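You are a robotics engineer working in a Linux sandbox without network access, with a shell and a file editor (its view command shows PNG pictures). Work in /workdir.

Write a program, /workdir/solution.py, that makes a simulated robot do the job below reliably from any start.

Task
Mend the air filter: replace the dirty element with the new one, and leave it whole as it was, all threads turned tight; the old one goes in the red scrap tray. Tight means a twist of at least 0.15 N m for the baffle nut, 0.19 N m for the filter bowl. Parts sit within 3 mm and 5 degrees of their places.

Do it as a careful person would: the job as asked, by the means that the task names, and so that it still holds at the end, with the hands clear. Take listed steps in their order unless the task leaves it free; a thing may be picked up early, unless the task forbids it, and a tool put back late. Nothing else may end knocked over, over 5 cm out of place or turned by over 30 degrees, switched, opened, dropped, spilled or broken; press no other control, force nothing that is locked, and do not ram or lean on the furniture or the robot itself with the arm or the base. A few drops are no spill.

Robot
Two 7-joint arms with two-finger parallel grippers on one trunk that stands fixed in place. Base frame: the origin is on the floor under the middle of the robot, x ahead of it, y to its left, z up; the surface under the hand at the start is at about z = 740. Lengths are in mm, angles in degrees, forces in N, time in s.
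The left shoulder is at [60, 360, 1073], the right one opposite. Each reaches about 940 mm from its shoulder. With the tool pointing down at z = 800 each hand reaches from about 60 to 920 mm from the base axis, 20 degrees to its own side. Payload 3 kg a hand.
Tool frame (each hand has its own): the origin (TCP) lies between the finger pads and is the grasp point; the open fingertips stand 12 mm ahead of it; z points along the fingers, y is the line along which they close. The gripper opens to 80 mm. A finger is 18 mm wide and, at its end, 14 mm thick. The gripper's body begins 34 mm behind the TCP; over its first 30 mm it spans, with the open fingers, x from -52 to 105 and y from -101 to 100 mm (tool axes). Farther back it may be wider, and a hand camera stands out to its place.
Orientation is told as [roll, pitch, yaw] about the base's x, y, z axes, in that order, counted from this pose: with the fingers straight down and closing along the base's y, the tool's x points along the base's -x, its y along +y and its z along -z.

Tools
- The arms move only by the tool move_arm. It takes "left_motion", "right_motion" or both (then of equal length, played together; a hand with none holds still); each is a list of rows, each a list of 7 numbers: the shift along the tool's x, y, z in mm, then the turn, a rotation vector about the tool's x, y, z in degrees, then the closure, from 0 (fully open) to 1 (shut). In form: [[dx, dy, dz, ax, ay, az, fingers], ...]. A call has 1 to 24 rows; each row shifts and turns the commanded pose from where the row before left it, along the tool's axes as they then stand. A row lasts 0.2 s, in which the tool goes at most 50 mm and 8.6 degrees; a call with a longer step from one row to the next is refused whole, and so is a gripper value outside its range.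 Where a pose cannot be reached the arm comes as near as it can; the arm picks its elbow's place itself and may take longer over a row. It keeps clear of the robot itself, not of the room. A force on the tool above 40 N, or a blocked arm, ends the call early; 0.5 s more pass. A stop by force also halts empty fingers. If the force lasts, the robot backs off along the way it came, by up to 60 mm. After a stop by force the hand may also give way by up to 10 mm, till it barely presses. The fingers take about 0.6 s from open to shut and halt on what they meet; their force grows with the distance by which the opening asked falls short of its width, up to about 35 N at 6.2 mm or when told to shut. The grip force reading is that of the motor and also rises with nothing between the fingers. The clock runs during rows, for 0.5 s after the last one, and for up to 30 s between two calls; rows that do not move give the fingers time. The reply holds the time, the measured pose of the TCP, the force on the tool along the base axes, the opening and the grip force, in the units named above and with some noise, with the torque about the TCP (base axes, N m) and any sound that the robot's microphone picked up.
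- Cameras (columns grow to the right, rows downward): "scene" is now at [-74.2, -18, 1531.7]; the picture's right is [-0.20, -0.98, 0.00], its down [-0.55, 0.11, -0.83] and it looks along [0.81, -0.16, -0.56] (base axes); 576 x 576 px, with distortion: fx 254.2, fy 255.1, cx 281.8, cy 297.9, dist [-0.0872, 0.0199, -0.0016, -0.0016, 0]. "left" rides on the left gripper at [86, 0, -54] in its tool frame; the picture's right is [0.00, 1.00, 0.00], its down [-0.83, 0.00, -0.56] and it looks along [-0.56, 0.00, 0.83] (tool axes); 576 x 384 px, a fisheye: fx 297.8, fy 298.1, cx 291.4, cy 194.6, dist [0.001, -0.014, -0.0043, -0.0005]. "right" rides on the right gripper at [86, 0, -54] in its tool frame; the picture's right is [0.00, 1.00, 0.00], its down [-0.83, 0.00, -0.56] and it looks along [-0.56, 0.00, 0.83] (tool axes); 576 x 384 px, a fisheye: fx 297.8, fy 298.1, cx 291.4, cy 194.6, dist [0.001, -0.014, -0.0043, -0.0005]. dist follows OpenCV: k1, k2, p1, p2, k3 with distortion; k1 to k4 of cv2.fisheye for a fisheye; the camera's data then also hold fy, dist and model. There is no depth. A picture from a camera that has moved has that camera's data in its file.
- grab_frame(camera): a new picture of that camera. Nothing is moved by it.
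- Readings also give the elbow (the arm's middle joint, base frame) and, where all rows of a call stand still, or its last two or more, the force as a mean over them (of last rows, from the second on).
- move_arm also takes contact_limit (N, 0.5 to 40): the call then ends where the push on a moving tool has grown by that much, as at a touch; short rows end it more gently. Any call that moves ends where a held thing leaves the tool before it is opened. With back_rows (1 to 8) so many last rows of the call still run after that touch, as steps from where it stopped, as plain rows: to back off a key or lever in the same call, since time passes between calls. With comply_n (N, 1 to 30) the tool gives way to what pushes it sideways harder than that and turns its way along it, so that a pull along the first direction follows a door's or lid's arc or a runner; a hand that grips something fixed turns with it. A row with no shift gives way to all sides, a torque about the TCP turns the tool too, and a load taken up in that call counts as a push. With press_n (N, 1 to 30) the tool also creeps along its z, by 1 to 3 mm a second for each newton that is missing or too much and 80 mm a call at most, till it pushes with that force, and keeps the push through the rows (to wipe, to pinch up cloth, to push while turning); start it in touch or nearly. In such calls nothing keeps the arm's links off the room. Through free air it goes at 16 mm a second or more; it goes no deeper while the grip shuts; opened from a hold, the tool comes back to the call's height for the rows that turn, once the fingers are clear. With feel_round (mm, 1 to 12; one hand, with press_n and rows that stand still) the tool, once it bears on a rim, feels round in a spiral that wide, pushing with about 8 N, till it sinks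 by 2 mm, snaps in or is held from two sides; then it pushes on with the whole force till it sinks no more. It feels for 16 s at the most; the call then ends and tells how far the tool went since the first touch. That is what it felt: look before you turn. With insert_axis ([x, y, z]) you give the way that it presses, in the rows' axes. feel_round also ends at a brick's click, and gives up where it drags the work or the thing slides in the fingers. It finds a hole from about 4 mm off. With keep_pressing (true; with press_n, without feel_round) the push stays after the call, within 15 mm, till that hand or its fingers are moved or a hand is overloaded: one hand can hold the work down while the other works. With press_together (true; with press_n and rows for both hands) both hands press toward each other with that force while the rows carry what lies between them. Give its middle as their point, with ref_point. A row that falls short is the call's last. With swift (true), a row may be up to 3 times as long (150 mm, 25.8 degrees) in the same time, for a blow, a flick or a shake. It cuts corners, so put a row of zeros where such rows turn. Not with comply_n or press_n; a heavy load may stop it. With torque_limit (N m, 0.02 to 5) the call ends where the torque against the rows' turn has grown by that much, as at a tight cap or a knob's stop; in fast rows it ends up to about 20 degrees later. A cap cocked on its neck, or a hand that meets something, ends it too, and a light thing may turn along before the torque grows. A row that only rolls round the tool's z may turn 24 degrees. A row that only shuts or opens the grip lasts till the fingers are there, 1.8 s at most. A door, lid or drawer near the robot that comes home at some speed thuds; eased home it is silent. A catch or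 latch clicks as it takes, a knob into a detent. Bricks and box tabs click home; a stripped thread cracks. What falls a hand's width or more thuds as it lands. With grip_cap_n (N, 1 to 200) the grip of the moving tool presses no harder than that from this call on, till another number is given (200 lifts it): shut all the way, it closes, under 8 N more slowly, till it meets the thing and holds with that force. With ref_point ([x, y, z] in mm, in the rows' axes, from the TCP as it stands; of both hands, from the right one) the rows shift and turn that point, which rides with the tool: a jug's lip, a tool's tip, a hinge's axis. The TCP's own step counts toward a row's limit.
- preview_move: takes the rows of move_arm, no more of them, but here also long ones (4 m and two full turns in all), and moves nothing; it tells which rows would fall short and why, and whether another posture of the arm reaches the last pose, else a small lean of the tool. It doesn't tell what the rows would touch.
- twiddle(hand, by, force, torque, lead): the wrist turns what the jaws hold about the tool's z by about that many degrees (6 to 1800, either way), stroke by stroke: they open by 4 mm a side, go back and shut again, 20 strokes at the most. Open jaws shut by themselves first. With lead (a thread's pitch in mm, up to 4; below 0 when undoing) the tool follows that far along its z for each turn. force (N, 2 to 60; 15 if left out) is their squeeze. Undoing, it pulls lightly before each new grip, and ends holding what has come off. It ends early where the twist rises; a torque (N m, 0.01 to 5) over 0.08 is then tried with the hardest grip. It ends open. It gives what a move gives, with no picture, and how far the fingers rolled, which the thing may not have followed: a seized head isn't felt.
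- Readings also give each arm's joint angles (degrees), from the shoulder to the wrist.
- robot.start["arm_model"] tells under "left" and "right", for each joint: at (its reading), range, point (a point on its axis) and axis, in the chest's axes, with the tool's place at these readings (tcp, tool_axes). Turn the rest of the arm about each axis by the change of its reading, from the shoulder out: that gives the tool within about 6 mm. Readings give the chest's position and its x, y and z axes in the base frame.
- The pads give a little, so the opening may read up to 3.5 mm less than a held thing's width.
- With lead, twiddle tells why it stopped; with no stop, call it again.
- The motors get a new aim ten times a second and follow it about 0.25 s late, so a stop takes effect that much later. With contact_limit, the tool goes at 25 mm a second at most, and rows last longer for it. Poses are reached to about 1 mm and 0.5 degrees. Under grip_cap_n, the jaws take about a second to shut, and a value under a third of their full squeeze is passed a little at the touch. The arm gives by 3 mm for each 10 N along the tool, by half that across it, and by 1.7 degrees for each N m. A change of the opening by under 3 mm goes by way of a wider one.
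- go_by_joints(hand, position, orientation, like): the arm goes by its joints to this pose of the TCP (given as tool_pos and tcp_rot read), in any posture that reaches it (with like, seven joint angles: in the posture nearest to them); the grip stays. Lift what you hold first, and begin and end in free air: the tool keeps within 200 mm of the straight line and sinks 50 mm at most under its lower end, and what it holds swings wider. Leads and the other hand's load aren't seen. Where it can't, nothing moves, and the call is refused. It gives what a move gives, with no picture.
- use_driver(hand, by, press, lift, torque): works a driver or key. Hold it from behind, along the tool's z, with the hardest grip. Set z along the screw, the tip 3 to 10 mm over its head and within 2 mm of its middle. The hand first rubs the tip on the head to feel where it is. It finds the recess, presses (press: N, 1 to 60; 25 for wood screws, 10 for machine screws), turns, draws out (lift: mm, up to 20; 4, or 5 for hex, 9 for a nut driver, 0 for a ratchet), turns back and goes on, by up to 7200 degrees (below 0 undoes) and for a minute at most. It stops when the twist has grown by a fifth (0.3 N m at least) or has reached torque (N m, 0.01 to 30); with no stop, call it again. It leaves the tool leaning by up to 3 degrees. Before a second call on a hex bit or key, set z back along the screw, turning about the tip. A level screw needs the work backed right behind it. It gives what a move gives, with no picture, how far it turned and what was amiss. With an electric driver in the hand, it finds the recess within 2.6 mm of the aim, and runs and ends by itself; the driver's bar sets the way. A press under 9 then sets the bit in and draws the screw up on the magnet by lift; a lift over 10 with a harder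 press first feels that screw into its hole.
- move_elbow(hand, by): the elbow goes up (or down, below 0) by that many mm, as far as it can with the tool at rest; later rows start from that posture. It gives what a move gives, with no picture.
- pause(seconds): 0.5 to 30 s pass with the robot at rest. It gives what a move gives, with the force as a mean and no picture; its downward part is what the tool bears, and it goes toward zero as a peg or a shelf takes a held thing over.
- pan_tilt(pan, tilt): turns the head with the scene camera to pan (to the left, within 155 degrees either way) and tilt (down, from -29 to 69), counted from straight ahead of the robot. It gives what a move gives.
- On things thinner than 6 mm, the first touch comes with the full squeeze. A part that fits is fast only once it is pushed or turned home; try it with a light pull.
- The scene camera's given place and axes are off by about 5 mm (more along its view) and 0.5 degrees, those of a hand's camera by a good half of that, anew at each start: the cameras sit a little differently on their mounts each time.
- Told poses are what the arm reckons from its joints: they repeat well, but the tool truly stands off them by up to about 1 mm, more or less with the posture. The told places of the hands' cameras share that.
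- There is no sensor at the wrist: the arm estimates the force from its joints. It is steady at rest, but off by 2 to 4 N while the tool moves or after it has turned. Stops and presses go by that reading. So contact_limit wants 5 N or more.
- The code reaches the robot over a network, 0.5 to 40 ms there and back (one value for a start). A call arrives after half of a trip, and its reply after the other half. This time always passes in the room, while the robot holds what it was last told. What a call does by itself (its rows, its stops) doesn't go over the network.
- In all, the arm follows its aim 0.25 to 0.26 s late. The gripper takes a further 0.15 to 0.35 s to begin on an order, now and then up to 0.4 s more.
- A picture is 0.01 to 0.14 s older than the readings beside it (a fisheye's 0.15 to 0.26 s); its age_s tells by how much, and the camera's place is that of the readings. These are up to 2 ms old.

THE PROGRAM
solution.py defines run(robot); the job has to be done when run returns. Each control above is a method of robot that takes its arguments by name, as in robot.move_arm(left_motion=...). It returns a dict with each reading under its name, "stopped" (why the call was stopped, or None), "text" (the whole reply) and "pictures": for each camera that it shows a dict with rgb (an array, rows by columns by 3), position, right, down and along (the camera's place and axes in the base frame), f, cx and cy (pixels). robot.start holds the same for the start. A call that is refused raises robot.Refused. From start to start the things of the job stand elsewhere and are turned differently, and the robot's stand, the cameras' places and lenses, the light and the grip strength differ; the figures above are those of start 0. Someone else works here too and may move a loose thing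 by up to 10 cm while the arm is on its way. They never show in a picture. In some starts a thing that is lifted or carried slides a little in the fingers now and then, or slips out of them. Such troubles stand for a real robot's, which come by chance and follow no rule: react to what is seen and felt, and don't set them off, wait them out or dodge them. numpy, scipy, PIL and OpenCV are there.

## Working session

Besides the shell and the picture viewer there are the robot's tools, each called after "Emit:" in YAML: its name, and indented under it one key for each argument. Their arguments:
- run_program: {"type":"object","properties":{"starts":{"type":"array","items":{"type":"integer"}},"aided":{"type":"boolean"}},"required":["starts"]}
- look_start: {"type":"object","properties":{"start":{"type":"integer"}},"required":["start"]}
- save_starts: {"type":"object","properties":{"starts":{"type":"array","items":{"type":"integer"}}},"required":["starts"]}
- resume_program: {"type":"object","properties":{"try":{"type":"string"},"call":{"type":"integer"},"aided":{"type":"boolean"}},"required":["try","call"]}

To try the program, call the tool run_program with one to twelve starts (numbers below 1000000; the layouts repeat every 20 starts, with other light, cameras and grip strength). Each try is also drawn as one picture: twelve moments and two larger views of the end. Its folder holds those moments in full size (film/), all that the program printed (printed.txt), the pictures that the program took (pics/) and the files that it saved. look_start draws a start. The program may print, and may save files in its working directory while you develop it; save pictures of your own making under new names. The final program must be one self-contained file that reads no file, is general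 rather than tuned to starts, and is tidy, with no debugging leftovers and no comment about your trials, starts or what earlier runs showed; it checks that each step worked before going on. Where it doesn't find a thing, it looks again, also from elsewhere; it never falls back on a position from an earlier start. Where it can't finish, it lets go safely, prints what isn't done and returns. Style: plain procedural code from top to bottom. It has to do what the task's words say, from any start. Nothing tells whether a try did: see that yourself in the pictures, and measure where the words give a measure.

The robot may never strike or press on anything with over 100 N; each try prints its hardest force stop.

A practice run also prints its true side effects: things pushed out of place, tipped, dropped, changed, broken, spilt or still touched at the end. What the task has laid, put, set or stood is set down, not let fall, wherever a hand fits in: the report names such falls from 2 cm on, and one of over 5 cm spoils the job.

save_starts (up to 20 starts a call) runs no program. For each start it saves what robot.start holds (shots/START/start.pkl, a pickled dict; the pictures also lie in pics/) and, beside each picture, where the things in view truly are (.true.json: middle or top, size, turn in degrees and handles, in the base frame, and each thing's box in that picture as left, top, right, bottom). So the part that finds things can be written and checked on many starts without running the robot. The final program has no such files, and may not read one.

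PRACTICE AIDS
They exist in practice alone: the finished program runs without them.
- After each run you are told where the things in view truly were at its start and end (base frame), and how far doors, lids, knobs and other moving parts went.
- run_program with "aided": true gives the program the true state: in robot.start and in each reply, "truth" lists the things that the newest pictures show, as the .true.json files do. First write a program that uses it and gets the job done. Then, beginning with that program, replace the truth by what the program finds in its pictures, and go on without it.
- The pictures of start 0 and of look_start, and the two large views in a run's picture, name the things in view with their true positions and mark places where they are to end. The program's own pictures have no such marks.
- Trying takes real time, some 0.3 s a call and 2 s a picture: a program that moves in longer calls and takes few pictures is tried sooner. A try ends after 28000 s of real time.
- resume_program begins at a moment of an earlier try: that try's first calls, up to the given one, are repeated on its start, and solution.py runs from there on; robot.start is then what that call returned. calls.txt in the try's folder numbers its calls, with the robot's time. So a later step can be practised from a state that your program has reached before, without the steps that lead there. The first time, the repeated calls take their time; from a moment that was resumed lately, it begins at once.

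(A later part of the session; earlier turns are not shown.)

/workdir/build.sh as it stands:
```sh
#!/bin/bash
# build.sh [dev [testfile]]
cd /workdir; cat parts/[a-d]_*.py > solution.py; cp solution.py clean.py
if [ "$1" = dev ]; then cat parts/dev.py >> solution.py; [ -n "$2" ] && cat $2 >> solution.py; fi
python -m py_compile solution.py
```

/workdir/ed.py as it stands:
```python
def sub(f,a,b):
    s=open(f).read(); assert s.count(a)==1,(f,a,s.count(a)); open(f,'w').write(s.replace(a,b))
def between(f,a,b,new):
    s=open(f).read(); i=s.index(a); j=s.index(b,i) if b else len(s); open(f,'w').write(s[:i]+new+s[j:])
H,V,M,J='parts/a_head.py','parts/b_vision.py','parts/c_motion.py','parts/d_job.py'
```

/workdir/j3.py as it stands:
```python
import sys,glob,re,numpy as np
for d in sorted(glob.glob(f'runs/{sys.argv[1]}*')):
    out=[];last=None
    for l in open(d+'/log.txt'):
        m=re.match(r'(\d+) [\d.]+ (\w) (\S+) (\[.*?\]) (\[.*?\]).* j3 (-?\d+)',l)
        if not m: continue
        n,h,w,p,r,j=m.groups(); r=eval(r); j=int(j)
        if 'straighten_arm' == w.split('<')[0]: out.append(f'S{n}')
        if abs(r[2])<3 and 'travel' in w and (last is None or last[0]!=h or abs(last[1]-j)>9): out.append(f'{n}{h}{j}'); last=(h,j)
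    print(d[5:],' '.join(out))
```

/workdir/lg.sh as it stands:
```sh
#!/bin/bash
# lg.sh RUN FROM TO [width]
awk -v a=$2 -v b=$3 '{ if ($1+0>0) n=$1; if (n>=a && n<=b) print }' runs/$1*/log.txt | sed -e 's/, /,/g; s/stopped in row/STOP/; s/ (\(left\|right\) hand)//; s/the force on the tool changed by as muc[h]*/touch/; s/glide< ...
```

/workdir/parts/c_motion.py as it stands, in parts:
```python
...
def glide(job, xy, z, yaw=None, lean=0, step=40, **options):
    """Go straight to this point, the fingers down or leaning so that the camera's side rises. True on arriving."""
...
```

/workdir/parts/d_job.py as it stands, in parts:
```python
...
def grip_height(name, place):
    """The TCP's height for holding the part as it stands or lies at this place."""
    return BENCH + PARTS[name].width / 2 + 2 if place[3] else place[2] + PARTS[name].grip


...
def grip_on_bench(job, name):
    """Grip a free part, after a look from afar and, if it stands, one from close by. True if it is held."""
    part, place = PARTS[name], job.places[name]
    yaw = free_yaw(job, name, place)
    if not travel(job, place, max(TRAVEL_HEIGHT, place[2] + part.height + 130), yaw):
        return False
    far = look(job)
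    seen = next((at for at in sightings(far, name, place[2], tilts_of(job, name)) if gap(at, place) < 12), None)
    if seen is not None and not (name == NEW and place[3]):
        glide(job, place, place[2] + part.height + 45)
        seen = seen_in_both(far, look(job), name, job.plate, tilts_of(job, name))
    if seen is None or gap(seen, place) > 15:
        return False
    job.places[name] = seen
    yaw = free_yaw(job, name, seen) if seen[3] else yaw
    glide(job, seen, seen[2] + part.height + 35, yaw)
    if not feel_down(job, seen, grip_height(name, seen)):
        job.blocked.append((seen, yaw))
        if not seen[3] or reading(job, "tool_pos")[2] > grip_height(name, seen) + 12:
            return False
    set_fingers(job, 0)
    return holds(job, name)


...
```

Emit:
run_program:
  starts: [22,23,26,28,31,36,38]
  aided: true

```text
start 22: the program ran to its end; ended at 929 s after 644 calls; force stops 2, the hardest at 40 N; side effects: none; picture: runs/050_start22/film.png
truly, at the start (base frame, mm): new element middle [646.0, 321.0, 758.0], turned 92.0 degrees; baffle nut middle [603.0, 10.0, 851.0], turned -90.0 degrees; filter bowl middle [603.0, 10.0, 839.0], turned -90.0 degrees; dirty element middle [603.0, 10.0, 825.0], turned -90.0 degrees; red scrap tray top [594.0, -219.0, 745.0], turned -93.0 degrees; red scrap tray middle [594.0, -219.0, 752.0], turned -93.0 degrees; white spares tray middle [586.0, 284.0, 747.0], turned -67.0 degrees; filter head middle [603.0, 10.0, 795.0], turned -90.0 degrees; orange t-shirt middle [602.0, 541.0, 780.0], its own corners (two of the hem, then the upper outer ends) [[646.0, 482.0, 745.0], [598.0, 518.0, 745.0], [609.0, 640.0, 745.0], [685.0, 502.0, 745.0]], the middle of its top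 edge [595.0, 566.0, 801.0], 17% lying open; leaflet middle [843.0, 50.0, 873.0], turned -78.0 degrees; shirt basket middle [600.0, 545.0, 765.0], turned -90.0 degrees; blue t-shirt middle [602.0, -519.0, 780.0], its own corners (two of the hem, then the upper outer ends) [[646.0, -578.0, 745.0], [598.0, -542.0, 745.0], [609.0, -420.0, 745.0], [685.0, -558.0, 745.0]], the middle of its top edge [595.0, -494.0, 801.0], 17% lying open; shirt basket middle [600.0, -515.0, 765.0], turned -90.0 degrees; folded blue t-shirt middle [853.0, -483.0, 771.0], turned -89.0 degrees; folded blue t-shirt middle [861.0, -478.0, 750.0], turned -91.0 degrees
truly, at the end (base frame, mm): new element middle [603.0, 9.0, 825.0], turned -112.0 degrees; baffle nut middle [563.0, 57.0, 763.0], turned -79.0 degrees; filter bowl middle [443.0, -49.0, 786.0], turned -81.0 degrees; dirty element middle [594.0, -220.0, 763.0], turned -90.0 degrees; red scrap tray top [594.0, -219.0, 745.0], turned -93.0 degrees; blue t-shirt middle [602.0, -519.0, 780.0], its own corners (two of the hem, then the upper outer ends) [[646.0, -578.0, 745.0], [598.0, -542.0, 745.0], [609.0, -420.0, 745.0], [685.0, -558.0, 745.0]], the middle of its top edge [595.0, -494.0, 801.0], 17% lying open; orange t-shirt middle [602.0, 541.0, 780.0], its own corners (two of the hem, then the upper outer ends) [[646.0, 482.0, 745.0], [598.0, 518.0, 745.0], [609.0, 640.0, 745.0], [685.0, 502.0, 745.0]], the middle of its top edge [595.0, 566.0, 801.0], 17% lying open; shirt basket middle [600.0, -515.0, 765.0], turned -90.0 degrees; shirt basket middle [600.0, 545.0, 765.0], turned -90.0 degrees; white spares tray middle [586.0, 284.0, 747.0], turned -67.0 degrees; red scrap tray middle [594.0, -219.0, 752.0], turned -93.0 degrees
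DROP 61 fil 95 [-101   -1   46] t 0
DROP 143 baf 96 [-76  87   8] t 0
DROP 239 new 90 [ 83 200  13] t 90
DROP 360 baf 76 [-40  46  23] t 0
Stopped: the baffle nut keeps getting away. Not done: screw the baffle nut tight; screw the filter bowl tight; see that the dirty element is still in the red tray.

start 23: the program ran to its end; ended at 744 s after 516 calls; force stops 0; side effects: none; picture: runs/050_start23/film.png
truly, at the start (base frame, mm): new element middle [422.0, 283.0, 758.0], turned -123.0 degrees; baffle nut middle [603.0, 110.0, 851.0], turned -90.0 degrees; filter bowl middle [603.0, 110.0, 839.0], turned -90.0 degrees; dirty element middle [603.0, 110.0, 825.0], turned -90.0 degrees; red scrap tray top [568.0, -187.0, 745.0], turned -78.0 degrees; white spares tray middle [611.0, 359.0, 747.0], turned -97.0 degrees; red scrap tray middle [568.0, -187.0, 752.0], turned -78.0 degrees; filter head middle [603.0, 110.0, 795.0], turned -90.0 degrees; leaflet middle [807.0, 102.0, 873.0], turned -95.0 degrees; blue t-shirt middle [602.0, -419.0, 780.0], its own corners (two of the hem, then the upper outer ends) [[647.0, -478.0, 745.0], [598.0, -442.0, 745.0], [609.0, -320.0, 745.0], [685.0, -457.0, 745.0]], the middle of its top edge [595.0, -394.0, 801.0], 17% lying open; shirt basket middle [600.0, -415.0, 765.0], turned -90.0 degrees; orange t-shirt middle [601.0, 641.0, 780.0], its own corners (two of the hem, then the upper outer ends) [[646.0, 582.0, 745.0], [598.0, 618.0, 745.0], [608.0, 740.0, 745.0], [685.0, 603.0, 745.0]], the middle of its top edge [595.0, 666.0, 801.0], 17% lying open
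truly, at the end (base frame, mm): new element middle [558.0, 157.0, 768.0], turned -134.0 degrees; baffle nut middle [343.0, -70.0, 748.0], turned -85.0 degrees; filter bowl middle [444.0, 51.0, 786.0], turned -123.0 degrees; dirty element middle [568.0, -188.0, 763.0], turned -135.0 degrees; red scrap tray top [568.0, -187.0, 745.0], turned -78.0 degrees; blue t-shirt middle [602.0, -419.0, 780.0], its own corners (two of the hem, then the upper outer ends) [[647.0, -478.0, 745.0], [598.0, -442.0, 745.0], [609.0, -320.0, 745.0], [685.0, -457.0, 745.0]], the middle of its top edge [595.0, -394.0, 801.0], 17% lying open; shirt basket middle [600.0, -415.0, 765.0], turned -90.0 degrees; orange t-shirt middle [601.0, 641.0, 780.0], its own corners (two of the hem, then the upper outer ends) [[646.0, 582.0, 745.0], [598.0, 618.0, 745.0], [608.0, 740.0, 745.0], [685.0, 603.0, 745.0]], the middle of its top edge [595.0, 666.0, 801.0], 17% lying open; shirt basket middle [600.0, 645.0, 765.0], turned -90.0 degrees; white spares tray middle [611.0, 359.0, 747.0], turned -97.0 degrees; red scrap tray middle [568.0, -187.0, 752.0], turned -78.0 degrees
DROP 61 fil 63 [-180  -45   25] t 92
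DROP 212 dir 87 [  12 -133   13] t 90
DROP 341 new 48 [-44  47  28] t 90
Stopped: the new element keeps getting away. Not done: fit the new element; screw the baffle nut tight; screw the filter bowl tight; see that the dirty element is still in the red tray.

start 26: the program ran to its end; ended at 818 s after 552 calls; force stops 0; side effects: none; picture: runs/050_start26/film.png
truly, at the start (base frame, mm): new element middle [517.0, 157.0, 758.0], turned 9.0 degrees; baffle nut middle [603.0, 60.0, 851.0], turned -90.0 degrees; filter bowl middle [603.0, 60.0, 839.0], turned -90.0 degrees; dirty element middle [603.0, 60.0, 825.0], turned -90.0 degrees; red scrap tray top [570.0, -193.0, 745.0], turned -89.0 degrees; white spares tray middle [622.0, 321.0, 747.0], turned -90.0 degrees; filter head middle [603.0, 60.0, 795.0], turned -90.0 degrees; red scrap tray middle [570.0, -193.0, 752.0], turned -89.0 degrees; leaflet middle [818.0, 118.0, 873.0], turned -93.0 degrees; blue t-shirt middle [602.0, -469.0, 780.0], its own corners (two of the hem, then the upper outer ends) [[646.0, -528.0, 745.0], [598.0, -492.0, 745.0], [609.0, -370.0, 745.0], [685.0, -508.0, 745.0]], the middle of its top edge [595.0, -444.0, 801.0], 17% lying open; shirt basket middle [600.0, -465.0, 765.0], turned -90.0 degrees
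truly, at the end (base frame, mm): new element middle [602.0, 59.0, 825.0], turned 80.0 degrees; baffle nut middle [182.0, -37.0, 60.0], turned 109.0 degrees; filter bowl middle [422.0, -80.0, 786.0], turned 102.0 degrees; dirty element middle [570.0, -193.0, 763.0], turned -90.0 degrees; red scrap tray top [570.0, -193.0, 745.0], turned -89.0 degrees; blue t-shirt middle [602.0, -469.0, 780.0], its own corners (two of the hem, then the upper outer ends) [[646.0, -528.0, 745.0], [598.0, -492.0, 745.0], [609.0, -370.0, 745.0], [685.0, -508.0, 745.0]], the middle of its top edge [595.0, -444.0, 801.0], 17% lying open; orange t-shirt middle [602.0, 591.0, 780.0], its own corners (two of the hem, then the upper outer ends) [[646.0, 532.0, 745.0], [598.0, 568.0, 745.0], [609.0, 690.0, 745.0], [685.0, 552.0, 745.0]], the middle of its top edge [595.0, 616.0, 801.0], 17% lying open; shirt basket middle [600.0, -465.0, 765.0], turned -90.0 degrees; shirt basket middle [600.0, 595.0, 765.0], turned -90.0 degrees; white spares tray middle [622.0, 321.0, 747.0], turned -90.0 degrees; red scrap tray middle [570.0, -193.0, 752.0], turned -89.0 degrees
DROP 61 fil 90 [-87 -33  46] t 0
DROP 143 baf 26 [-252   27    8] t 180
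DROP 351 new 67 [-46  52  33] t 0
DROP 412 baf 25 [-421  -96 -680] t 103
Stopped: the baffle nut is nowhere to be seen. Not done: screw the baffle nut tight; screw the filter bowl tight; see that the dirty element is still in the red tray.

start 28: the program ran to its end; ended at 626 s after 405 calls; force stops 2, the hardest at 40 N; side effects: none; picture: runs/050_start28/film.png
truly, at the start (base frame, mm): new element middle [699.0, 128.0, 758.0], turned 136.0 degrees; baffle nut middle [703.0, 10.0, 851.0], turned -90.0 degrees; filter bowl middle [703.0, 10.0, 839.0], turned -90.0 degrees; dirty element middle [703.0, 10.0, 825.0], turned -90.0 degrees; red scrap tray top [722.0, -262.0, 745.0], turned -72.0 degrees; white spares tray middle [678.0, 273.0, 747.0], turned -79.0 degrees; filter head middle [703.0, 10.0, 795.0], turned -90.0 degrees; red scrap tray middle [722.0, -262.0, 752.0], turned -72.0 degrees; leaflet middle [933.0, 69.0, 873.0], turned -82.0 degrees
truly, at the end (base frame, mm): new element middle [699.0, 128.0, 758.0], turned 136.0 degrees; baffle nut middle [671.0, -44.0, 763.0], turned 4.0 degrees; filter bowl middle [543.0, 51.0, 786.0], turned -63.0 degrees; dirty element middle [703.0, 11.0, 825.0], turned -86.0 degrees; red scrap tray top [722.0, -262.0, 745.0], turned -72.0 degrees; blue t-shirt middle [702.0, -519.0, 780.0], its own corners (two of the hem, then the upper outer ends) [[746.0, -578.0, 745.0], [698.0, -542.0, 745.0], [709.0, -420.0, 745.0], [785.0, -558.0, 745.0]], the middle of its top edge [695.0, -494.0, 801.0], 17% lying open; orange t-shirt middle [702.0, 541.0, 780.0], its own corners (two of the hem, then the upper outer ends) [[746.0, 482.0, 745.0], [698.0, 518.0, 745.0], [709.0,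 640.0, 745.0], [785.0, 502.0, 745.0]], the middle of its top edge [695.0, 566.0, 801.0], 17% lying open; shirt basket middle [700.0, -515.0, 765.0], turned -90.0 degrees; shirt basket middle [700.0, 545.0, 765.0], turned -90.0 degrees
DROP 61 fil 73 [-89   0  46] t 0
DROP 143 baf 30 [-32 -53  23] t 0
Stopped: the baffle nut keeps getting away. Not done: take off the baffle nut; put the dirty element in the red tray; fit the new element; screw the baffle nut tight; screw the filter bowl tight; see that the dirty element is still in the red tray.

start 31: the program ran to its end; ended at 787 s after 523 calls; force stops 0; side effects: none; picture: runs/050_start31/film.png
truly, at the start (base frame, mm): new element middle [687.0, 171.0, 758.0], turned 129.0 degrees; baffle nut middle [753.0, 60.0, 851.0], turned -90.0 degrees; filter bowl middle [753.0, 60.0, 839.0], turned -90.0 degrees; dirty element middle [753.0, 60.0, 825.0], turned -90.0 degrees; red scrap tray top [725.0, -196.0, 745.0], turned -109.0 degrees; white spares tray middle [732.0, 346.0, 747.0], turned -70.0 degrees; red scrap tray middle [725.0, -196.0, 752.0], turned -109.0 degrees; filter head middle [753.0, 60.0, 795.0], turned -90.0 degrees
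truly, at the end (base frame, mm): new element middle [752.0, 60.0, 825.0], turned -140.0 degrees; baffle nut middle [753.0, 60.0, 851.0], turned 136.0 degrees; filter bowl middle [753.0, 60.0, 839.0], turned 128.0 degrees; dirty element middle [724.0, -195.0, 763.0], turned 134.0 degrees; red scrap tray top [725.0, -196.0, 745.0], turned -109.0 degrees; blue t-shirt middle [752.0, -468.0, 780.0], its own corners (two of the hem, then the upper outer ends) [[797.0, -528.0, 745.0], [748.0, -492.0, 745.0], [759.0, -370.0, 745.0], [835.0, -507.0, 745.0]], the middle of its top edge [745.0, -444.0, 801.0], 17% lying open; orange t-shirt middle [751.0, 592.0, 780.0], its own corners (two of the hem, then the upper outer ends) [[796.0, 532.0, 745.0], [748.0, 568.0, 745.0], [758.0, 690.0, 745.0], [835.0, 553.0, 745.0]], the middle of its top edge [745.0, 616.0, 801.0], 17% lying open; shirt basket middle [750.0, -465.0, 765.0], turned -90.0 degrees
DROP 63 fil 79 [-95 -25  46] t 0
DROP 145 baf 81 [-81  35   8] t 0
DROP 239 dir 67 [-72 -48  13] t 90
DROP 375 new 77 [-34  61  33] t 0
The air filter is mended.

start 36: the program ran to its end; ended at 1278 s after 842 calls; force stops 0; side effects: none; picture: runs/050_start36/film.png
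truly, at the start (base frame, mm): new element middle [658.0, 46.0, 758.0], turned 167.0 degrees; baffle nut middle [753.0, -90.0, 851.0], turned -90.0 degrees; filter bowl middle [753.0, -90.0, 839.0], turned -90.0 degrees; dirty element middle [753.0, -90.0, 825.0], turned -90.0 degrees; red scrap tray top [719.0, -335.0, 745.0], turned -112.0 degrees; white spares tray middle [753.0, 181.0, 747.0], turned -87.0 degrees; red scrap tray middle [719.0, -335.0, 752.0], turned -112.0 degrees; orange t-shirt middle [752.0, 442.0, 780.0], its own corners (two of the hem, then the upper outer ends) [[796.0, 382.0, 745.0], [748.0, 418.0, 745.0], [758.0, 540.0, 745.0], [835.0, 403.0, 745.0]], the middle of its top edge [745.0, 466.0, 801.0], 17% lying open
truly, at the end (base frame, mm): new element middle [753.0, -89.0, 825.0], turned 26.0 degrees; baffle nut middle [753.0, -90.0, 851.0], turned 161.0 degrees; filter bowl middle [753.0, -90.0, 839.0], turned 108.0 degrees; dirty element middle [719.0, -336.0, 763.0], turned -117.0 degrees; red scrap tray top [719.0, -335.0, 745.0], turned -112.0 degrees; orange t-shirt middle [752.0, 442.0, 780.0], its own corners (two of the hem, then the upper outer ends) [[796.0, 382.0, 745.0], [748.0, 418.0, 745.0], [758.0, 540.0, 745.0], [835.0, 403.0, 745.0]], the middle of its top edge [745.0, 466.0, 801.0], 17% lying open; shirt basket middle [750.0, 445.0, 765.0], turned -90.0 degrees; blue t-shirt middle [752.0, -618.0, 780.0], its own corners (two of the hem, then the upper outer ends) [[797.0, -678.0, 745.0], [749.0, -642.0, 745.0], [759.0, -520.0, 745.0], [835.0, -657.0, 745.0]], the middle of its top edge [745.0, -594.0, 801.0], 17% lying open
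DROP 134 dir 53 [ -9 -89  13] t 90
DROP 280 new 55 [-22 227  22] t 106
DROP 706 baf 21 [-210   20    8] t 0
The air filter is mended.

start 38: the program ran to its end; ended at 840 s after 586 calls; force stops 0; side effects: none; picture: runs/050_start38/film.png
truly, at the start (base frame, mm): new element middle [634.0, 190.0, 763.0], turned -112.0 degrees; baffle nut middle [653.0, -90.0, 851.0], turned -90.0 degrees; filter bowl middle [653.0, -90.0, 839.0], turned -90.0 degrees; dirty element middle [653.0, -90.0, 825.0], turned -90.0 degrees; red scrap tray top [618.0, -371.0, 745.0], turned -64.0 degrees; white spares tray middle [654.0, 167.0, 747.0], turned -93.0 degrees; filter head middle [653.0, -90.0, 795.0], turned -90.0 degrees; red scrap tray middle [618.0, -371.0, 752.0], turned -64.0 degrees; leaflet middle [867.0, -68.0, 873.0], turned -82.0 degrees
truly, at the end (base frame, mm): new element middle [654.0, -90.0, 825.0], turned -72.0 degrees; baffle nut middle [653.0, -90.0, 851.0], turned 36.0 degrees; filter bowl middle [653.0, -90.0, 839.0], turned 153.0 degrees; dirty element middle [617.0, -371.0, 763.0], turned 140.0 degrees; red scrap tray top [618.0, -371.0, 745.0], turned -64.0 degrees; orange t-shirt middle [652.0, 441.0, 780.0], its own corners (two of the hem, then the upper outer ends) [[696.0, 382.0, 745.0], [648.0, 418.0, 745.0], [659.0, 540.0, 745.0], [735.0, 402.0, 745.0]], the middle of its top edge [645.0, 466.0, 801.0], 17% lying open; red scrap tray middle [618.0, -371.0, 752.0], turned -64.0 degrees; shirt basket middle [650.0, 445.0, 765.0], turned -90.0 degrees; blue t-shirt middle [652.0, -619.0, 780.0], its own corners (two of the hem, then the upper outer ends) [[696.0, -678.0, 745.0], [648.0, -642.0, 745.0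], [659.0, -520.0, 745.0], [735.0, -658.0, 745.0]], the middle of its top edge [645.0, -594.0, 801.0], 17% lying open; shirt basket middle [650.0, -615.0, 765.0], turned -90.0 degrees
DROP 61 fil 89 [-92   0  46] t 0
DROP 143 baf 78 [-157   43    8] t 0
DROP 197 dir 29 [ -92 -172   13] t 90
DROP 351 baf 42 [-132  -20    8] t 0
DROP 470 fil 87 [-163  -60   25] t 92
The air filter is mended.
```

```bash
cd /workdir; ./lg.sh 050_start22 360 500 215 | grep  'STOP\|MOVED\|fing<gob' | head -8; echo; ./lg.sh 050_start28 143 405 215 | grep  'STOP\|MOVED\|fing<gob' | head -14; echo; ./lg.sh 050_start23 341 516 215 | grep  'STOP\|MOVED\|fing<gob\|look<gob' | head -8; python j3.py 050
```

```text
478 673.7 l fing<gob<bring2 [442.4,9.0,804.2] [0.0,-0.2,0.3] F [-0.2,0.4,0.3] Tz -0.23 w 47.2 j7 40.6 j3 -3 ('baf',563,57,763,-79,0) (603,10,-90) 
   MOVED filter bowl [443.0,9.0,787.0] [443.0,9.0,932.0]
   MOVED filter bowl [443.0,9.0,932.0] [443.0,-50.0,931.0]
   MOVED filter bowl [443.0,-50.0,931.0] [444.0,-50.0,832.0]
   MOVED filter bowl [444.0,-50.0,832.0] [443.0,-50.0,796.0]
   MOVED filter bowl [443.0,-50.0,796.0] [443.0,-50.0,787.0]
483 682.6 l feel_down<set_down [443.3,-49.8,803.9] [0.1,-0.1,-0.2] F [-1.1,0.6,0.5] Tz 0.04 w 47.2 j7 44.8 j3 -3 ('baf',563,57,763,-79,0) (603,10,-90) ['STOP 6: touch']
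494 696.2 l feel_down<gob [565.3,55.4,784.4] [-0.2,0.1,-1.9] F [0.1,-0.1,-1.2] Tz -0.09 w 56.2 j7 24.9 j3 -4 ('baf',563,57,763,-79,0) (603,10,-90) ['STOP 3: touch']

159 239.1 r feel_down<gob [673.1,-43.0,797.9] [0.1,-0.2,50.2] F [-0.7,0.0,1.7] Tz 0.12 w 55.9 j7 -19.1 j3 6 ('baf',671,-44,763,4,0) (703,10,-90) ['STOP 4: touch']
199 291.5 l fing<gob<bring2 [541.6,10.2,804.3] [-0.4,0.1,-0.3] F [-0.2,0.3,1.8] Tz -0.03 w 47.5 j7 42.0 j3 10 ('baf',671,-44,763,4,0) (703,10,-90) 
   MOVED filter bowl [542.0,10.0,786.0] [541.0,10.0,931.0]
   MOVED filter bowl [541.0,10.0,931.0] [544.0,50.0,932.0]
   MOVED filter bowl [544.0,50.0,932.0] [544.0,50.0,832.0]
   MOVED filter bowl [544.0,50.0,832.0] [543.0,50.0,794.0]
   MOVED filter bowl [543.0,50.0,794.0] [544.0,50.0,787.0]
204 300.1 l feel_down<set_down [543.5,50.3,804.3] [0.0,0.0,0.2] F [-0.1,-1.0,0.2] Tz -0.03 w 47.5 j7 38.8 j3 8 ('baf',671,-44,763,4,0) (703,10,-90) ['STOP 5: touch']
213 312.6 l gob<bring2 [670.0,-45.8,815.5] [1.5,-0.5,-31.0] F [-3.3,-1.4,0.0] Tz 0.17 w 56.9 j7 10.2 j3 11 ('baf',671,-44,763,4,0) (703,10,-90) ['STOP 1: the force on the tool passed its limit a']
214 313.6 l feel_down<gob [670.0,-47.0,815.4] [1.3,-0.2,-30.7] F [-4.9,-3.3,4.7] Tz 0.0 w 59.0 j7 10.3 j3 11 ('baf',671,-44,763,4,0) (703,10,-90) ['STOP 2: touch']
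271 417.9 l feel_down<gob [671.7,-42.5,797.5] [0.0,-0.1,108.5] F [0.0,-0.9,0.1] Tz 0.09 w 56.2 j7 -189.3 j3 71 ('baf',671,-44,763,4,0) (703,10,-90) ['STOP 4: touch']
295 455.3 l gob<bring2 [672.8,-45.6,804.7] [0.3,0.0,9.8] F [-2.2,-4.8,1.0] Tz 0.19 w 56.0 j7 42.7 j3 -1 ('baf',671,-44,763,4,0) (703,10,-90) ['STOP 1: the force on the tool passed its limit a']
296 456.3 l feel_down<gob [672.8,-45.9,804.4] [0.3,-0.1,9.8] F [0.8,-0.3,0.4] Tz -0.12 w 56.0 j7 42.8 j3 -1 ('baf',671,-44,763,4,0) (703,10,-90) ['STOP 2: touch']
313 481.0 l feel_down<gob [671.2,-46.9,793.6] [0.1,-0.1,-80.0] F [-0.2,-0.5,0.1] Tz -0.04 w 56.2 j7 -40.9 j3 9 ('baf',671,-44,763,4,0) (703,10,-90) ['STOP 4: touch']

372 pic look<gob<bring2 [603.  110.   -0.3] [558.3 157.  753.   90.  137.2]
375 520.0 l feel_down<gob [558.0,157.0,767.6] [0.2,-0.2,-45.2] F [-0.6,-0.5,0.8] Tz -0.07 w 56.6 j7 -15.3 j3 7 ('new',558,157,768,-134,90) (603,110,-90) ['STOP 3: touch']
387 pic look<gob<bring2 [603.  110.   -0.3] [557.1 156.9 753.   90.  318.4]
389 542.4 l feel_down<gob [557.3,157.6,777.8] [0.1,0.3,133.7] F [-0.7,-0.2,1.0] Tz 0.06 w 56.6 j7 -196.0 j3 9 ('new',558,157,768,-134,90) (603,110,-90) ['STOP 11: touch']
401 pic look<gob<bring2 [603.  110.   -0.3] [558.1 156.6 753.   90.  314.1]
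404 566.2 l feel_down<gob [557.7,157.6,767.4] [0.1,0.1,-44.8] F [0.3,0.6,0.1] Tz -0.11 w 56.6 j7 -27.6 j3 -5 ('new',558,157,768,-134,90) (603,110,-90) ['STOP 4: touch']
416 pic look<gob<bring2 [603.  110.   -0.3] [557.5 156.9 753.   90.  316.7]
418 588.7 l feel_down<gob [558.5,158.5,777.8] [0.2,0.0,134.2] F [0.9,-0.5,2.6] Tz -0.07 w 56.6 j7 -198.1 j3 6 ('new',558,157,768,-134,90) (603,110,-90) ['STOP 11: touch']
050_start22 1r-13 2l8 8l-11 9r10 64r21 206r11 209r-7 210l18 278l31 300l45 S301 301l5 419l-5 431l6 445l-6 454l-19 457l0 506l-16 509l1 529l-10 549l-20 555l-6 600l-23 603l-5 623l-19 644l-44
050_start23 1r-16 2l3 8l18 87l-13 88r30 S101 241r6 291r-5 294r22 311r2 326r-22 327l5 392l-8 516l-30
050_start26 1r-16 2l13 64l24 139l6 163l18 180l3 191l13 215l3 216l-30 217r30 S231 240r18 S288 291r45 314r30 377r43 441r9 442l-8 448l4 460l-21 467r33 479r6 480l-8 486l-29 487r33 490r23 493r46 499r17 500l-8 506l7 518l-21 525r41 537r14 538l-7 541l-17 544l-28 545r39 548r28 552r13
050_start28 1r-14 2l3 8l-12 9r2 168r-23 169l10 260l0 275l59 S276 276l0 339l48 S340 340l0 362l-19 382l-29 S404 404l-4 405l-28
050_start31 1r-17 2l11 8l-9 9r2 15r-16 16l11 242l-24 243r3 304r-16 305l4 S318 321l-31 322r2 360r-12 372l-20 515l-7 516l-26 517r7 523r-10
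050_start36 1r-12 2l11 8l-15 9r1 S178 181r-11 187r3 S225 228r-10 234r4 251r-6 309r5 318r-5 321r9 327r-21 328l0 367l-17 368r-6 374r-21 375l1 392l-20 393r-6 399r-20 400l-1 417l-22 418r-4 424r7 430r-22 431l-6 456l-28 457r-7 463r4 469r-27 470l-15 495l-34 496r-12 502r-25 503l-34 S505 506l-15 523l-35 524r-11 530r1 536r-29 537l-35 S539 540l-22 565l-39 566r-15 572r-2 578r-32 579l-39 S581 582l-27 S609 609l0 610l-19 611r-32 S613 613r-12 614r3 620r15 626r-15 627l-3 650l-20 651r13 S664 667r0 839r-12
050_start38 1r-12 2l-5 8l-15 9r0 59r12 163r2 223r14 241r-3 242r9 S261 264r-9 270r17 287r-4 303r-17 304l13 388l-16 389r2 S539 542r23 559r11 579r0 583r-11
```

```bash
cd /workdir; PYTHONPATH=. python - <<'E'
from ed import *
sub(J,'glide(job, place, place[2] + part.height + 45)\n','glide(job, place, place[2] + part.height + 45, step=5, contact_limit=10)\n')
sub(J,'glide(job, seen, seen[2] + part.height + 35, yaw)\n','glide(job, seen, seen[2] + part.height + 35, yaw, step=5, contact_limit=10)\n')
sub(J,'grip_height(name, seen) + 12:','grip_height(name, seen) + 15:')
E
./lg.sh 050_start26 395 414 170; ./lg.sh 050_start22 494 644 215 | grep  'STOP' | head -8; grep -h 'leant' runs/050*/log.txt | wc -l
```

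```text
395 571.6 r feel_down<seek_seat [603.4,60.0,833.0] [-0.1,-0.2,0.0] F [1.3,-0.6,1.5] Tz -0.04 w 25.5 j7 56.5 j3 34 ('new',602,60,825,80,0) (603,60,-90) ['STOP 6: touch']
396 572.9 r fing<let_go<pif [602.5,59.3,833.1] [-0.1,-0.2,0.0] F [-0.9,0.4,-0.3] Tz -0.2 w 52.4 j7 56.6 j3 34 ('new',602,60,825,80,0) (603,60,-90) 
397 574.2 r let_go<pif [602.3,59.7,914.7] [-0.1,-0.2,0.0] F [-0.6,0.2,-1.7] Tz -0.36 w 52.4 j7 53.9 j3 37 ('new',602,60,825,80,0) (603,60,-90) 
398 576.0 r travel<travel2 [384.1,79.4,916.0] [0.0,0.1,-0.1] F [0.9,1.0,-0.8] Tz -0.22 w 56.3 j7 68.1 j3 48 ('baf',383,80,748,72,0) (603,60,-90) 
400 pic look<gob<bring2 [603.5  59.5   0.2] [383.5  79.6 740.    0.    0. ]
401 578.8 r gob<bring2 [383.6,80.0,801.2] [0.2,0.0,-0.1] F [0.3,0.5,-0.1] Tz -0.22 w 56.3 j7 79.6 j3 35 ('baf',383,80,748,72,0) (603,60,-90) 
403 pic look<gob<bring2 [603.5  59.5   0.2] [383.5  79.6 740.    0.    0. ]
404 581.8 r gob<bring2 [382.6,79.3,790.7] [-0.3,0.0,-0.1] F [-0.3,-0.1,0.5] Tz -0.13 w 56.3 j7 80.4 j3 34 ('baf',383,80,748,72,0) (603,60,-90) 
405 583.1 r feel_down<gob [382.5,79.2,772.6] [0.2,0.0,-0.1] F [1.4,0.4,-0.2] Tz -0.03 w 56.3 j7 81.8 j3 32 ('baf',383,80,748,72,0) (603,60,-90) 
406 584.8 r feel_down<gob [382.8,79.4,756.2] [0.2,0.0,-0.1] F [0.4,0.2,0.5] Tz 0.06 w 56.3 j7 82.9 j3 30 ('baf',383,80,748,72,0) (603,60,-90) 
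407 586.4 r fing<gob<bring2 [382.8,79.8,756.5] [-0.1,0.0,-0.1] F [-0.8,1.1,-0.5] Tz 0.0 w 25.2 j7 82.8 j3 30 ('baf',383,80,748,72,0) (603,60,-90) 
408 588.8 r lift<bring2 [382.2,79.4,887.6] [-0.1,0.0,-0.1] F [-1.3,0.4,-2.0] Tz -0.16 w 25.2 j7 71.7 j3 46 ('baf',383,80,879,73,0) (603,60,-90) 
409 591.3 r travel<travel2 [562.9,64.5,886.7] [0.2,-0.3,-0.1] F [-2.5,0.0,-1.1] Tz -0.03 w 25.2 j7 58.2 j3 38 ('baf',564,65,878,73,0) (603,60,-90) 
   MOVED baffle nut [564.0,65.0,878.0] [213.0,-11.0,744.0]
410 592.9 r travel2<hover [603.7,58.5,886.5] [-0.2,0.0,-0.1] F [-1.6,0.8,-0.1] Tz -0.14 w 36.1 j7 54.6 j3 36 ('baf',213,-11,744,-10,75) (603,60,-90) 
411 594.0 r fing<travel2<hover [603.6,58.5,886.5] [-0.2,0.0,-0.1] F [-2.0,0.8,0.2] Tz -0.14 w 0.0 j7 54.6 j3 36 ('baf',182,-36,60,109,103) (603,60,-90) ['heard: thud']
412 595.5 r travel2<hover<pif [603.6,58.5,886.5] [-0.2,0.0,-0.1] F [-0.9,1.2,-0.1] Tz -0.13 w 0.0 j7 54.6 j3 36 ('baf',182,-37,60,109,103) (603,60,-90) 
413 596.8 r fing<let_go<bring2 [603.6,58.5,886.5] [-0.2,0.0,-0.1] F [-1.0,1.1,-0.2] Tz -0.12 w 52.4 j7 54.6 j3 36 ('baf',182,-37,60,109,103) (603,60,-90) 
414 597.8 r let_go<bring2 [603.8,59.2,915.6] [-0.2,0.0,-0.1] F [-1.0,1.0,0.0] Tz -0.18 w 52.4 j7 53.6 j3 37 ('baf',182,-37,60,109,103) (603,60,-90) 
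494 696.2 l feel_down<gob [565.3,55.4,784.4] [-0.2,0.1,-1.9] F [0.1,-0.1,-1.2] Tz -0.09 w 56.2 j7 24.9 j3 -4 ('baf',563,57,763,-79,0) (603,10,-90) ['STOP 3: touch']
570 810.5 l gob<bring2 [555.4,55.1,817.1] [-0.1,0.1,41.3] F [0.7,0.0,0.4] Tz 0.07 w 56.0 j7 64.1 j3 -13 ('baf',563,57,763,-79,0) (603,10,-90) ['STOP 3: the force on the tool passed its limit a']
573 816.2 l gob<bring2 [555.9,55.5,816.6] [-0.6,0.0,41.2] F [1.1,-1.4,-0.7] Tz -0.13 w 56.2 j7 63.8 j3 -13 ('baf',563,57,763,-79,0) (603,10,-90) ['STOP 1: the force on the tool passed its limit a']
574 817.1 l feel_down<gob [556.7,55.4,816.2] [-0.6,0.0,41.2] F [-0.8,0.8,-0.4] Tz 0.02 w 56.0 j7 63.8 j3 -13 ('baf',563,57,763,-79,0) (603,10,-90) ['STOP 2: touch']
0
```

```bash
cd /workdir; grep -n 'put_in_tray' runs/050_start22/log.txt | cut -c1-150 | head -4; cat > parts/test.py <<'E'
def _test(robot):
    r = robot._r
    h = 'left' if robot.start['left_grip_width'] < 30 else 'right'
    r.move_arm(**{h + '_motion': [[0, 0, 20, 0, 0, 0, 1]] * 2})
    r.move_arm(**{h + '_motion': [[0, 0, 0, 0, 0, 0, 0]]})
    r.move_arm(**{h + '_motion': [[0, 0, -30, 0, 0, 0, 0]] * 4})
E
./build.sh dev parts/test.py
```

```text
174:196 pic look<put_in_tray<bring2 [603.1  10.   -0.2] [604.   6. 807.   0.   0.]
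176:198 279.0 r glide<set_down<put_in_tray [592.5, -219.2, 818.6] [-0.1, -0.2, 0.1] F [0.3, -0.3, -0.2] Tz -0.14 w 25.5 j7 21.9 j3 11 ('dir', 593, -21
182:205 pic look<look_from_above<search<find<is_in_tray<put_in_tray<bring2 [603.1  10.   -0.2] [ 593.5 -220.1  745.     0.     0. ]
184:208 pic look<look_from_above<search<find<is_in_tray<put_in_tray<bring2 [603.1  10.   -0.2] [ 593.5 -220.1  745.     0.     0. ]
```

Emit:
resume_program:
  try: "050_start22"
  call: 196

```text
start 22: the program ran to its end; ended at 281 s after 3 calls; force stops 0; side effects: none; picture: runs/051_start22/film.png
truly, at the start (base frame, mm): new element middle [646.0, 321.0, 758.0], turned 92.0 degrees; baffle nut middle [603.0, 10.0, 851.0], turned -90.0 degrees; filter bowl middle [603.0, 10.0, 839.0], turned -90.0 degrees; dirty element middle [603.0, 10.0, 825.0], turned -90.0 degrees; red scrap tray top [594.0, -219.0, 745.0], turned -93.0 degrees; red scrap tray middle [594.0, -219.0, 752.0], turned -93.0 degrees; white spares tray middle [586.0, 284.0, 747.0], turned -67.0 degrees; filter head middle [603.0, 10.0, 795.0], turned -90.0 degrees; orange t-shirt middle [602.0, 541.0, 780.0], its own corners (two of the hem, then the upper outer ends) [[646.0, 482.0, 745.0], [598.0, 518.0, 745.0], [609.0, 640.0, 745.0], [685.0, 502.0, 745.0]], the middle of its top edge [595.0, 566.0, 801.0], 17% lying open; leaflet middle [843.0, 50.0, 873.0], turned -78.0 degrees; shirt basket middle [600.0, 545.0, 765.0], turned -90.0 degrees; blue t-shirt middle [602.0, -519.0, 780.0], its own corners (two of the hem, then the upper outer ends) [[646.0, -578.0, 745.0], [598.0, -542.0, 745.0], [609.0, -420.0, 745.0], [685.0, -558.0, 745.0]], the middle of its top edge [595.0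, -494.0, 801.0], 17% lying open; shirt basket middle [600.0, -515.0, 765.0], turned -90.0 degrees; folded blue t-shirt middle [853.0, -483.0, 771.0], turned -89.0 degrees; folded blue t-shirt middle [861.0, -478.0, 750.0], turned -91.0 degrees
truly, at the end (base frame, mm): new element middle [646.0, 321.0, 758.0], turned 92.0 degrees; baffle nut middle [462.0, 170.0, 748.0], turned -81.0 degrees; filter bowl middle [443.0, 9.0, 786.0], turned -80.0 degrees; dirty element middle [593.0, -221.0, 763.0], turned -90.0 degrees; red scrap tray top [594.0, -219.0, 745.0], turned -93.0 degrees; red scrap tray middle [594.0, -219.0, 752.0], turned -93.0 degrees; filter head middle [603.0, 10.0, 795.0], turned -90.0 degrees; orange t-shirt middle [602.0, 541.0, 780.0], its own corners (two of the hem, then the upper outer ends) [[646.0, 482.0, 745.0], [598.0, 518.0, 745.0], [609.0, 640.0, 745.0], [685.0, 502.0, 745.0]], the middle of its top edge [595.0, 566.0, 801.0], 17% lying open; shirt basket middle [600.0, 545.0, 765.0], turned -90.0 degrees; blue t-shirt middle [602.0, -519.0, 780.0], its own corners (two of the hem, then the upper outer ends) [[646.0, -578.0, 745.0], [598.0, -542.0, 745.0], [609.0, -420.0, 745.0], [685.0, -558.0, 745.0]], the middle of its top edge [595.0, -494.0, 801.0], 17% lying open; shirt basket middle [600.0, -515.0, 765.0], turned -90.0 degrees; leaflet middle [843.0, 50.0, 873.0], turned -78.0 degrees; white spares tray middle [586.0, 284.0, 747.0], turned -67.0 degrees; folded blue t-shirt middle [853.0, -483.0, 771.0], turned -89.0 degrees; folded blue t-shirt middle [861.0, -478.0, 750.0], turned -91.0 degrees
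```

```bash
cd /workdir; ./build.sh dev; cat ev.py | head -30
```

```text
# ev.py RUNPREFIX : the notable events of each run
import sys,glob,re
for d in sorted(glob.glob(f'runs/{sys.argv[1]}*')):
    L=open(d+'/log.txt').read().split('\n'); print('==',d); head=None; out=[]; n='0'; hand=''
    for l in L:
        w=l.split()
        if not w: continue
        if w[0]=='MOVED':
            if not any(k in l for k in ('825.0]','851.0]','826.0]')): out.append(f"{n}:MOVED {w[1][:3]}{w[2][:2]} {re.sub(r'[.]0| ','',' '.join(w[3:]))}")
            continue
        n=w[0]
        if w[1]=='pic':
            if 'search' in w[2] and not (out and out[-1].endswith('search')): out.append(f'{n}:search')
            elif 'search' in w[2]: out[-1]=out[-1][:-6]+'+search'
            continue
        if w[2]!=hand and 'set_fingers' in l: hand=w[2]; out.append(f'{n}:HAND {hand}')
        m=re.search(r"\((\d+), (-?\d+), (-?\d+)\)",l); p=re.search(r"\('(...)', ([^)]*)\)",l); part=p and (p[1]+' '+p[2].replace(' ',''))
        if m:
            h=[int(a) for a in m.groups()]
            if head is None or max(abs(a-b) for a,b in zip(h,head))>2: out.append(f'{n}:head {h} {w[3][:18]}'); head=h
        if 'held thing' in l: out.append(f'{n}:SLIP {w[3][6:22]} {part}')
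        elif 'heard' in l: out.append(f"{n}:{re.search('heard[a-z: ]*',l)[0]} {w[3][:22]} {part}")
        elif 'since the first' in l: out.append(f"{n}:feel {p and p[1]} {re.search(r'touch: (.[^]]*.)',l)[1]}")
        elif 'stopped' in l and not any(k in w[3] for k in ('set_down','seek_seat','start_thread')): out.append(f'{n}:STOP {w[3][:40]} {part}')
        elif 'comes_free<start' in l and 'stopped' not in l: out.append(f'{n}:NOTHREAD {part}')
        if 'fall' in l or 'short' in l: out.append(f'{n}:SHORT {w[3][:30]}')
    print(' | '.join(out))
```

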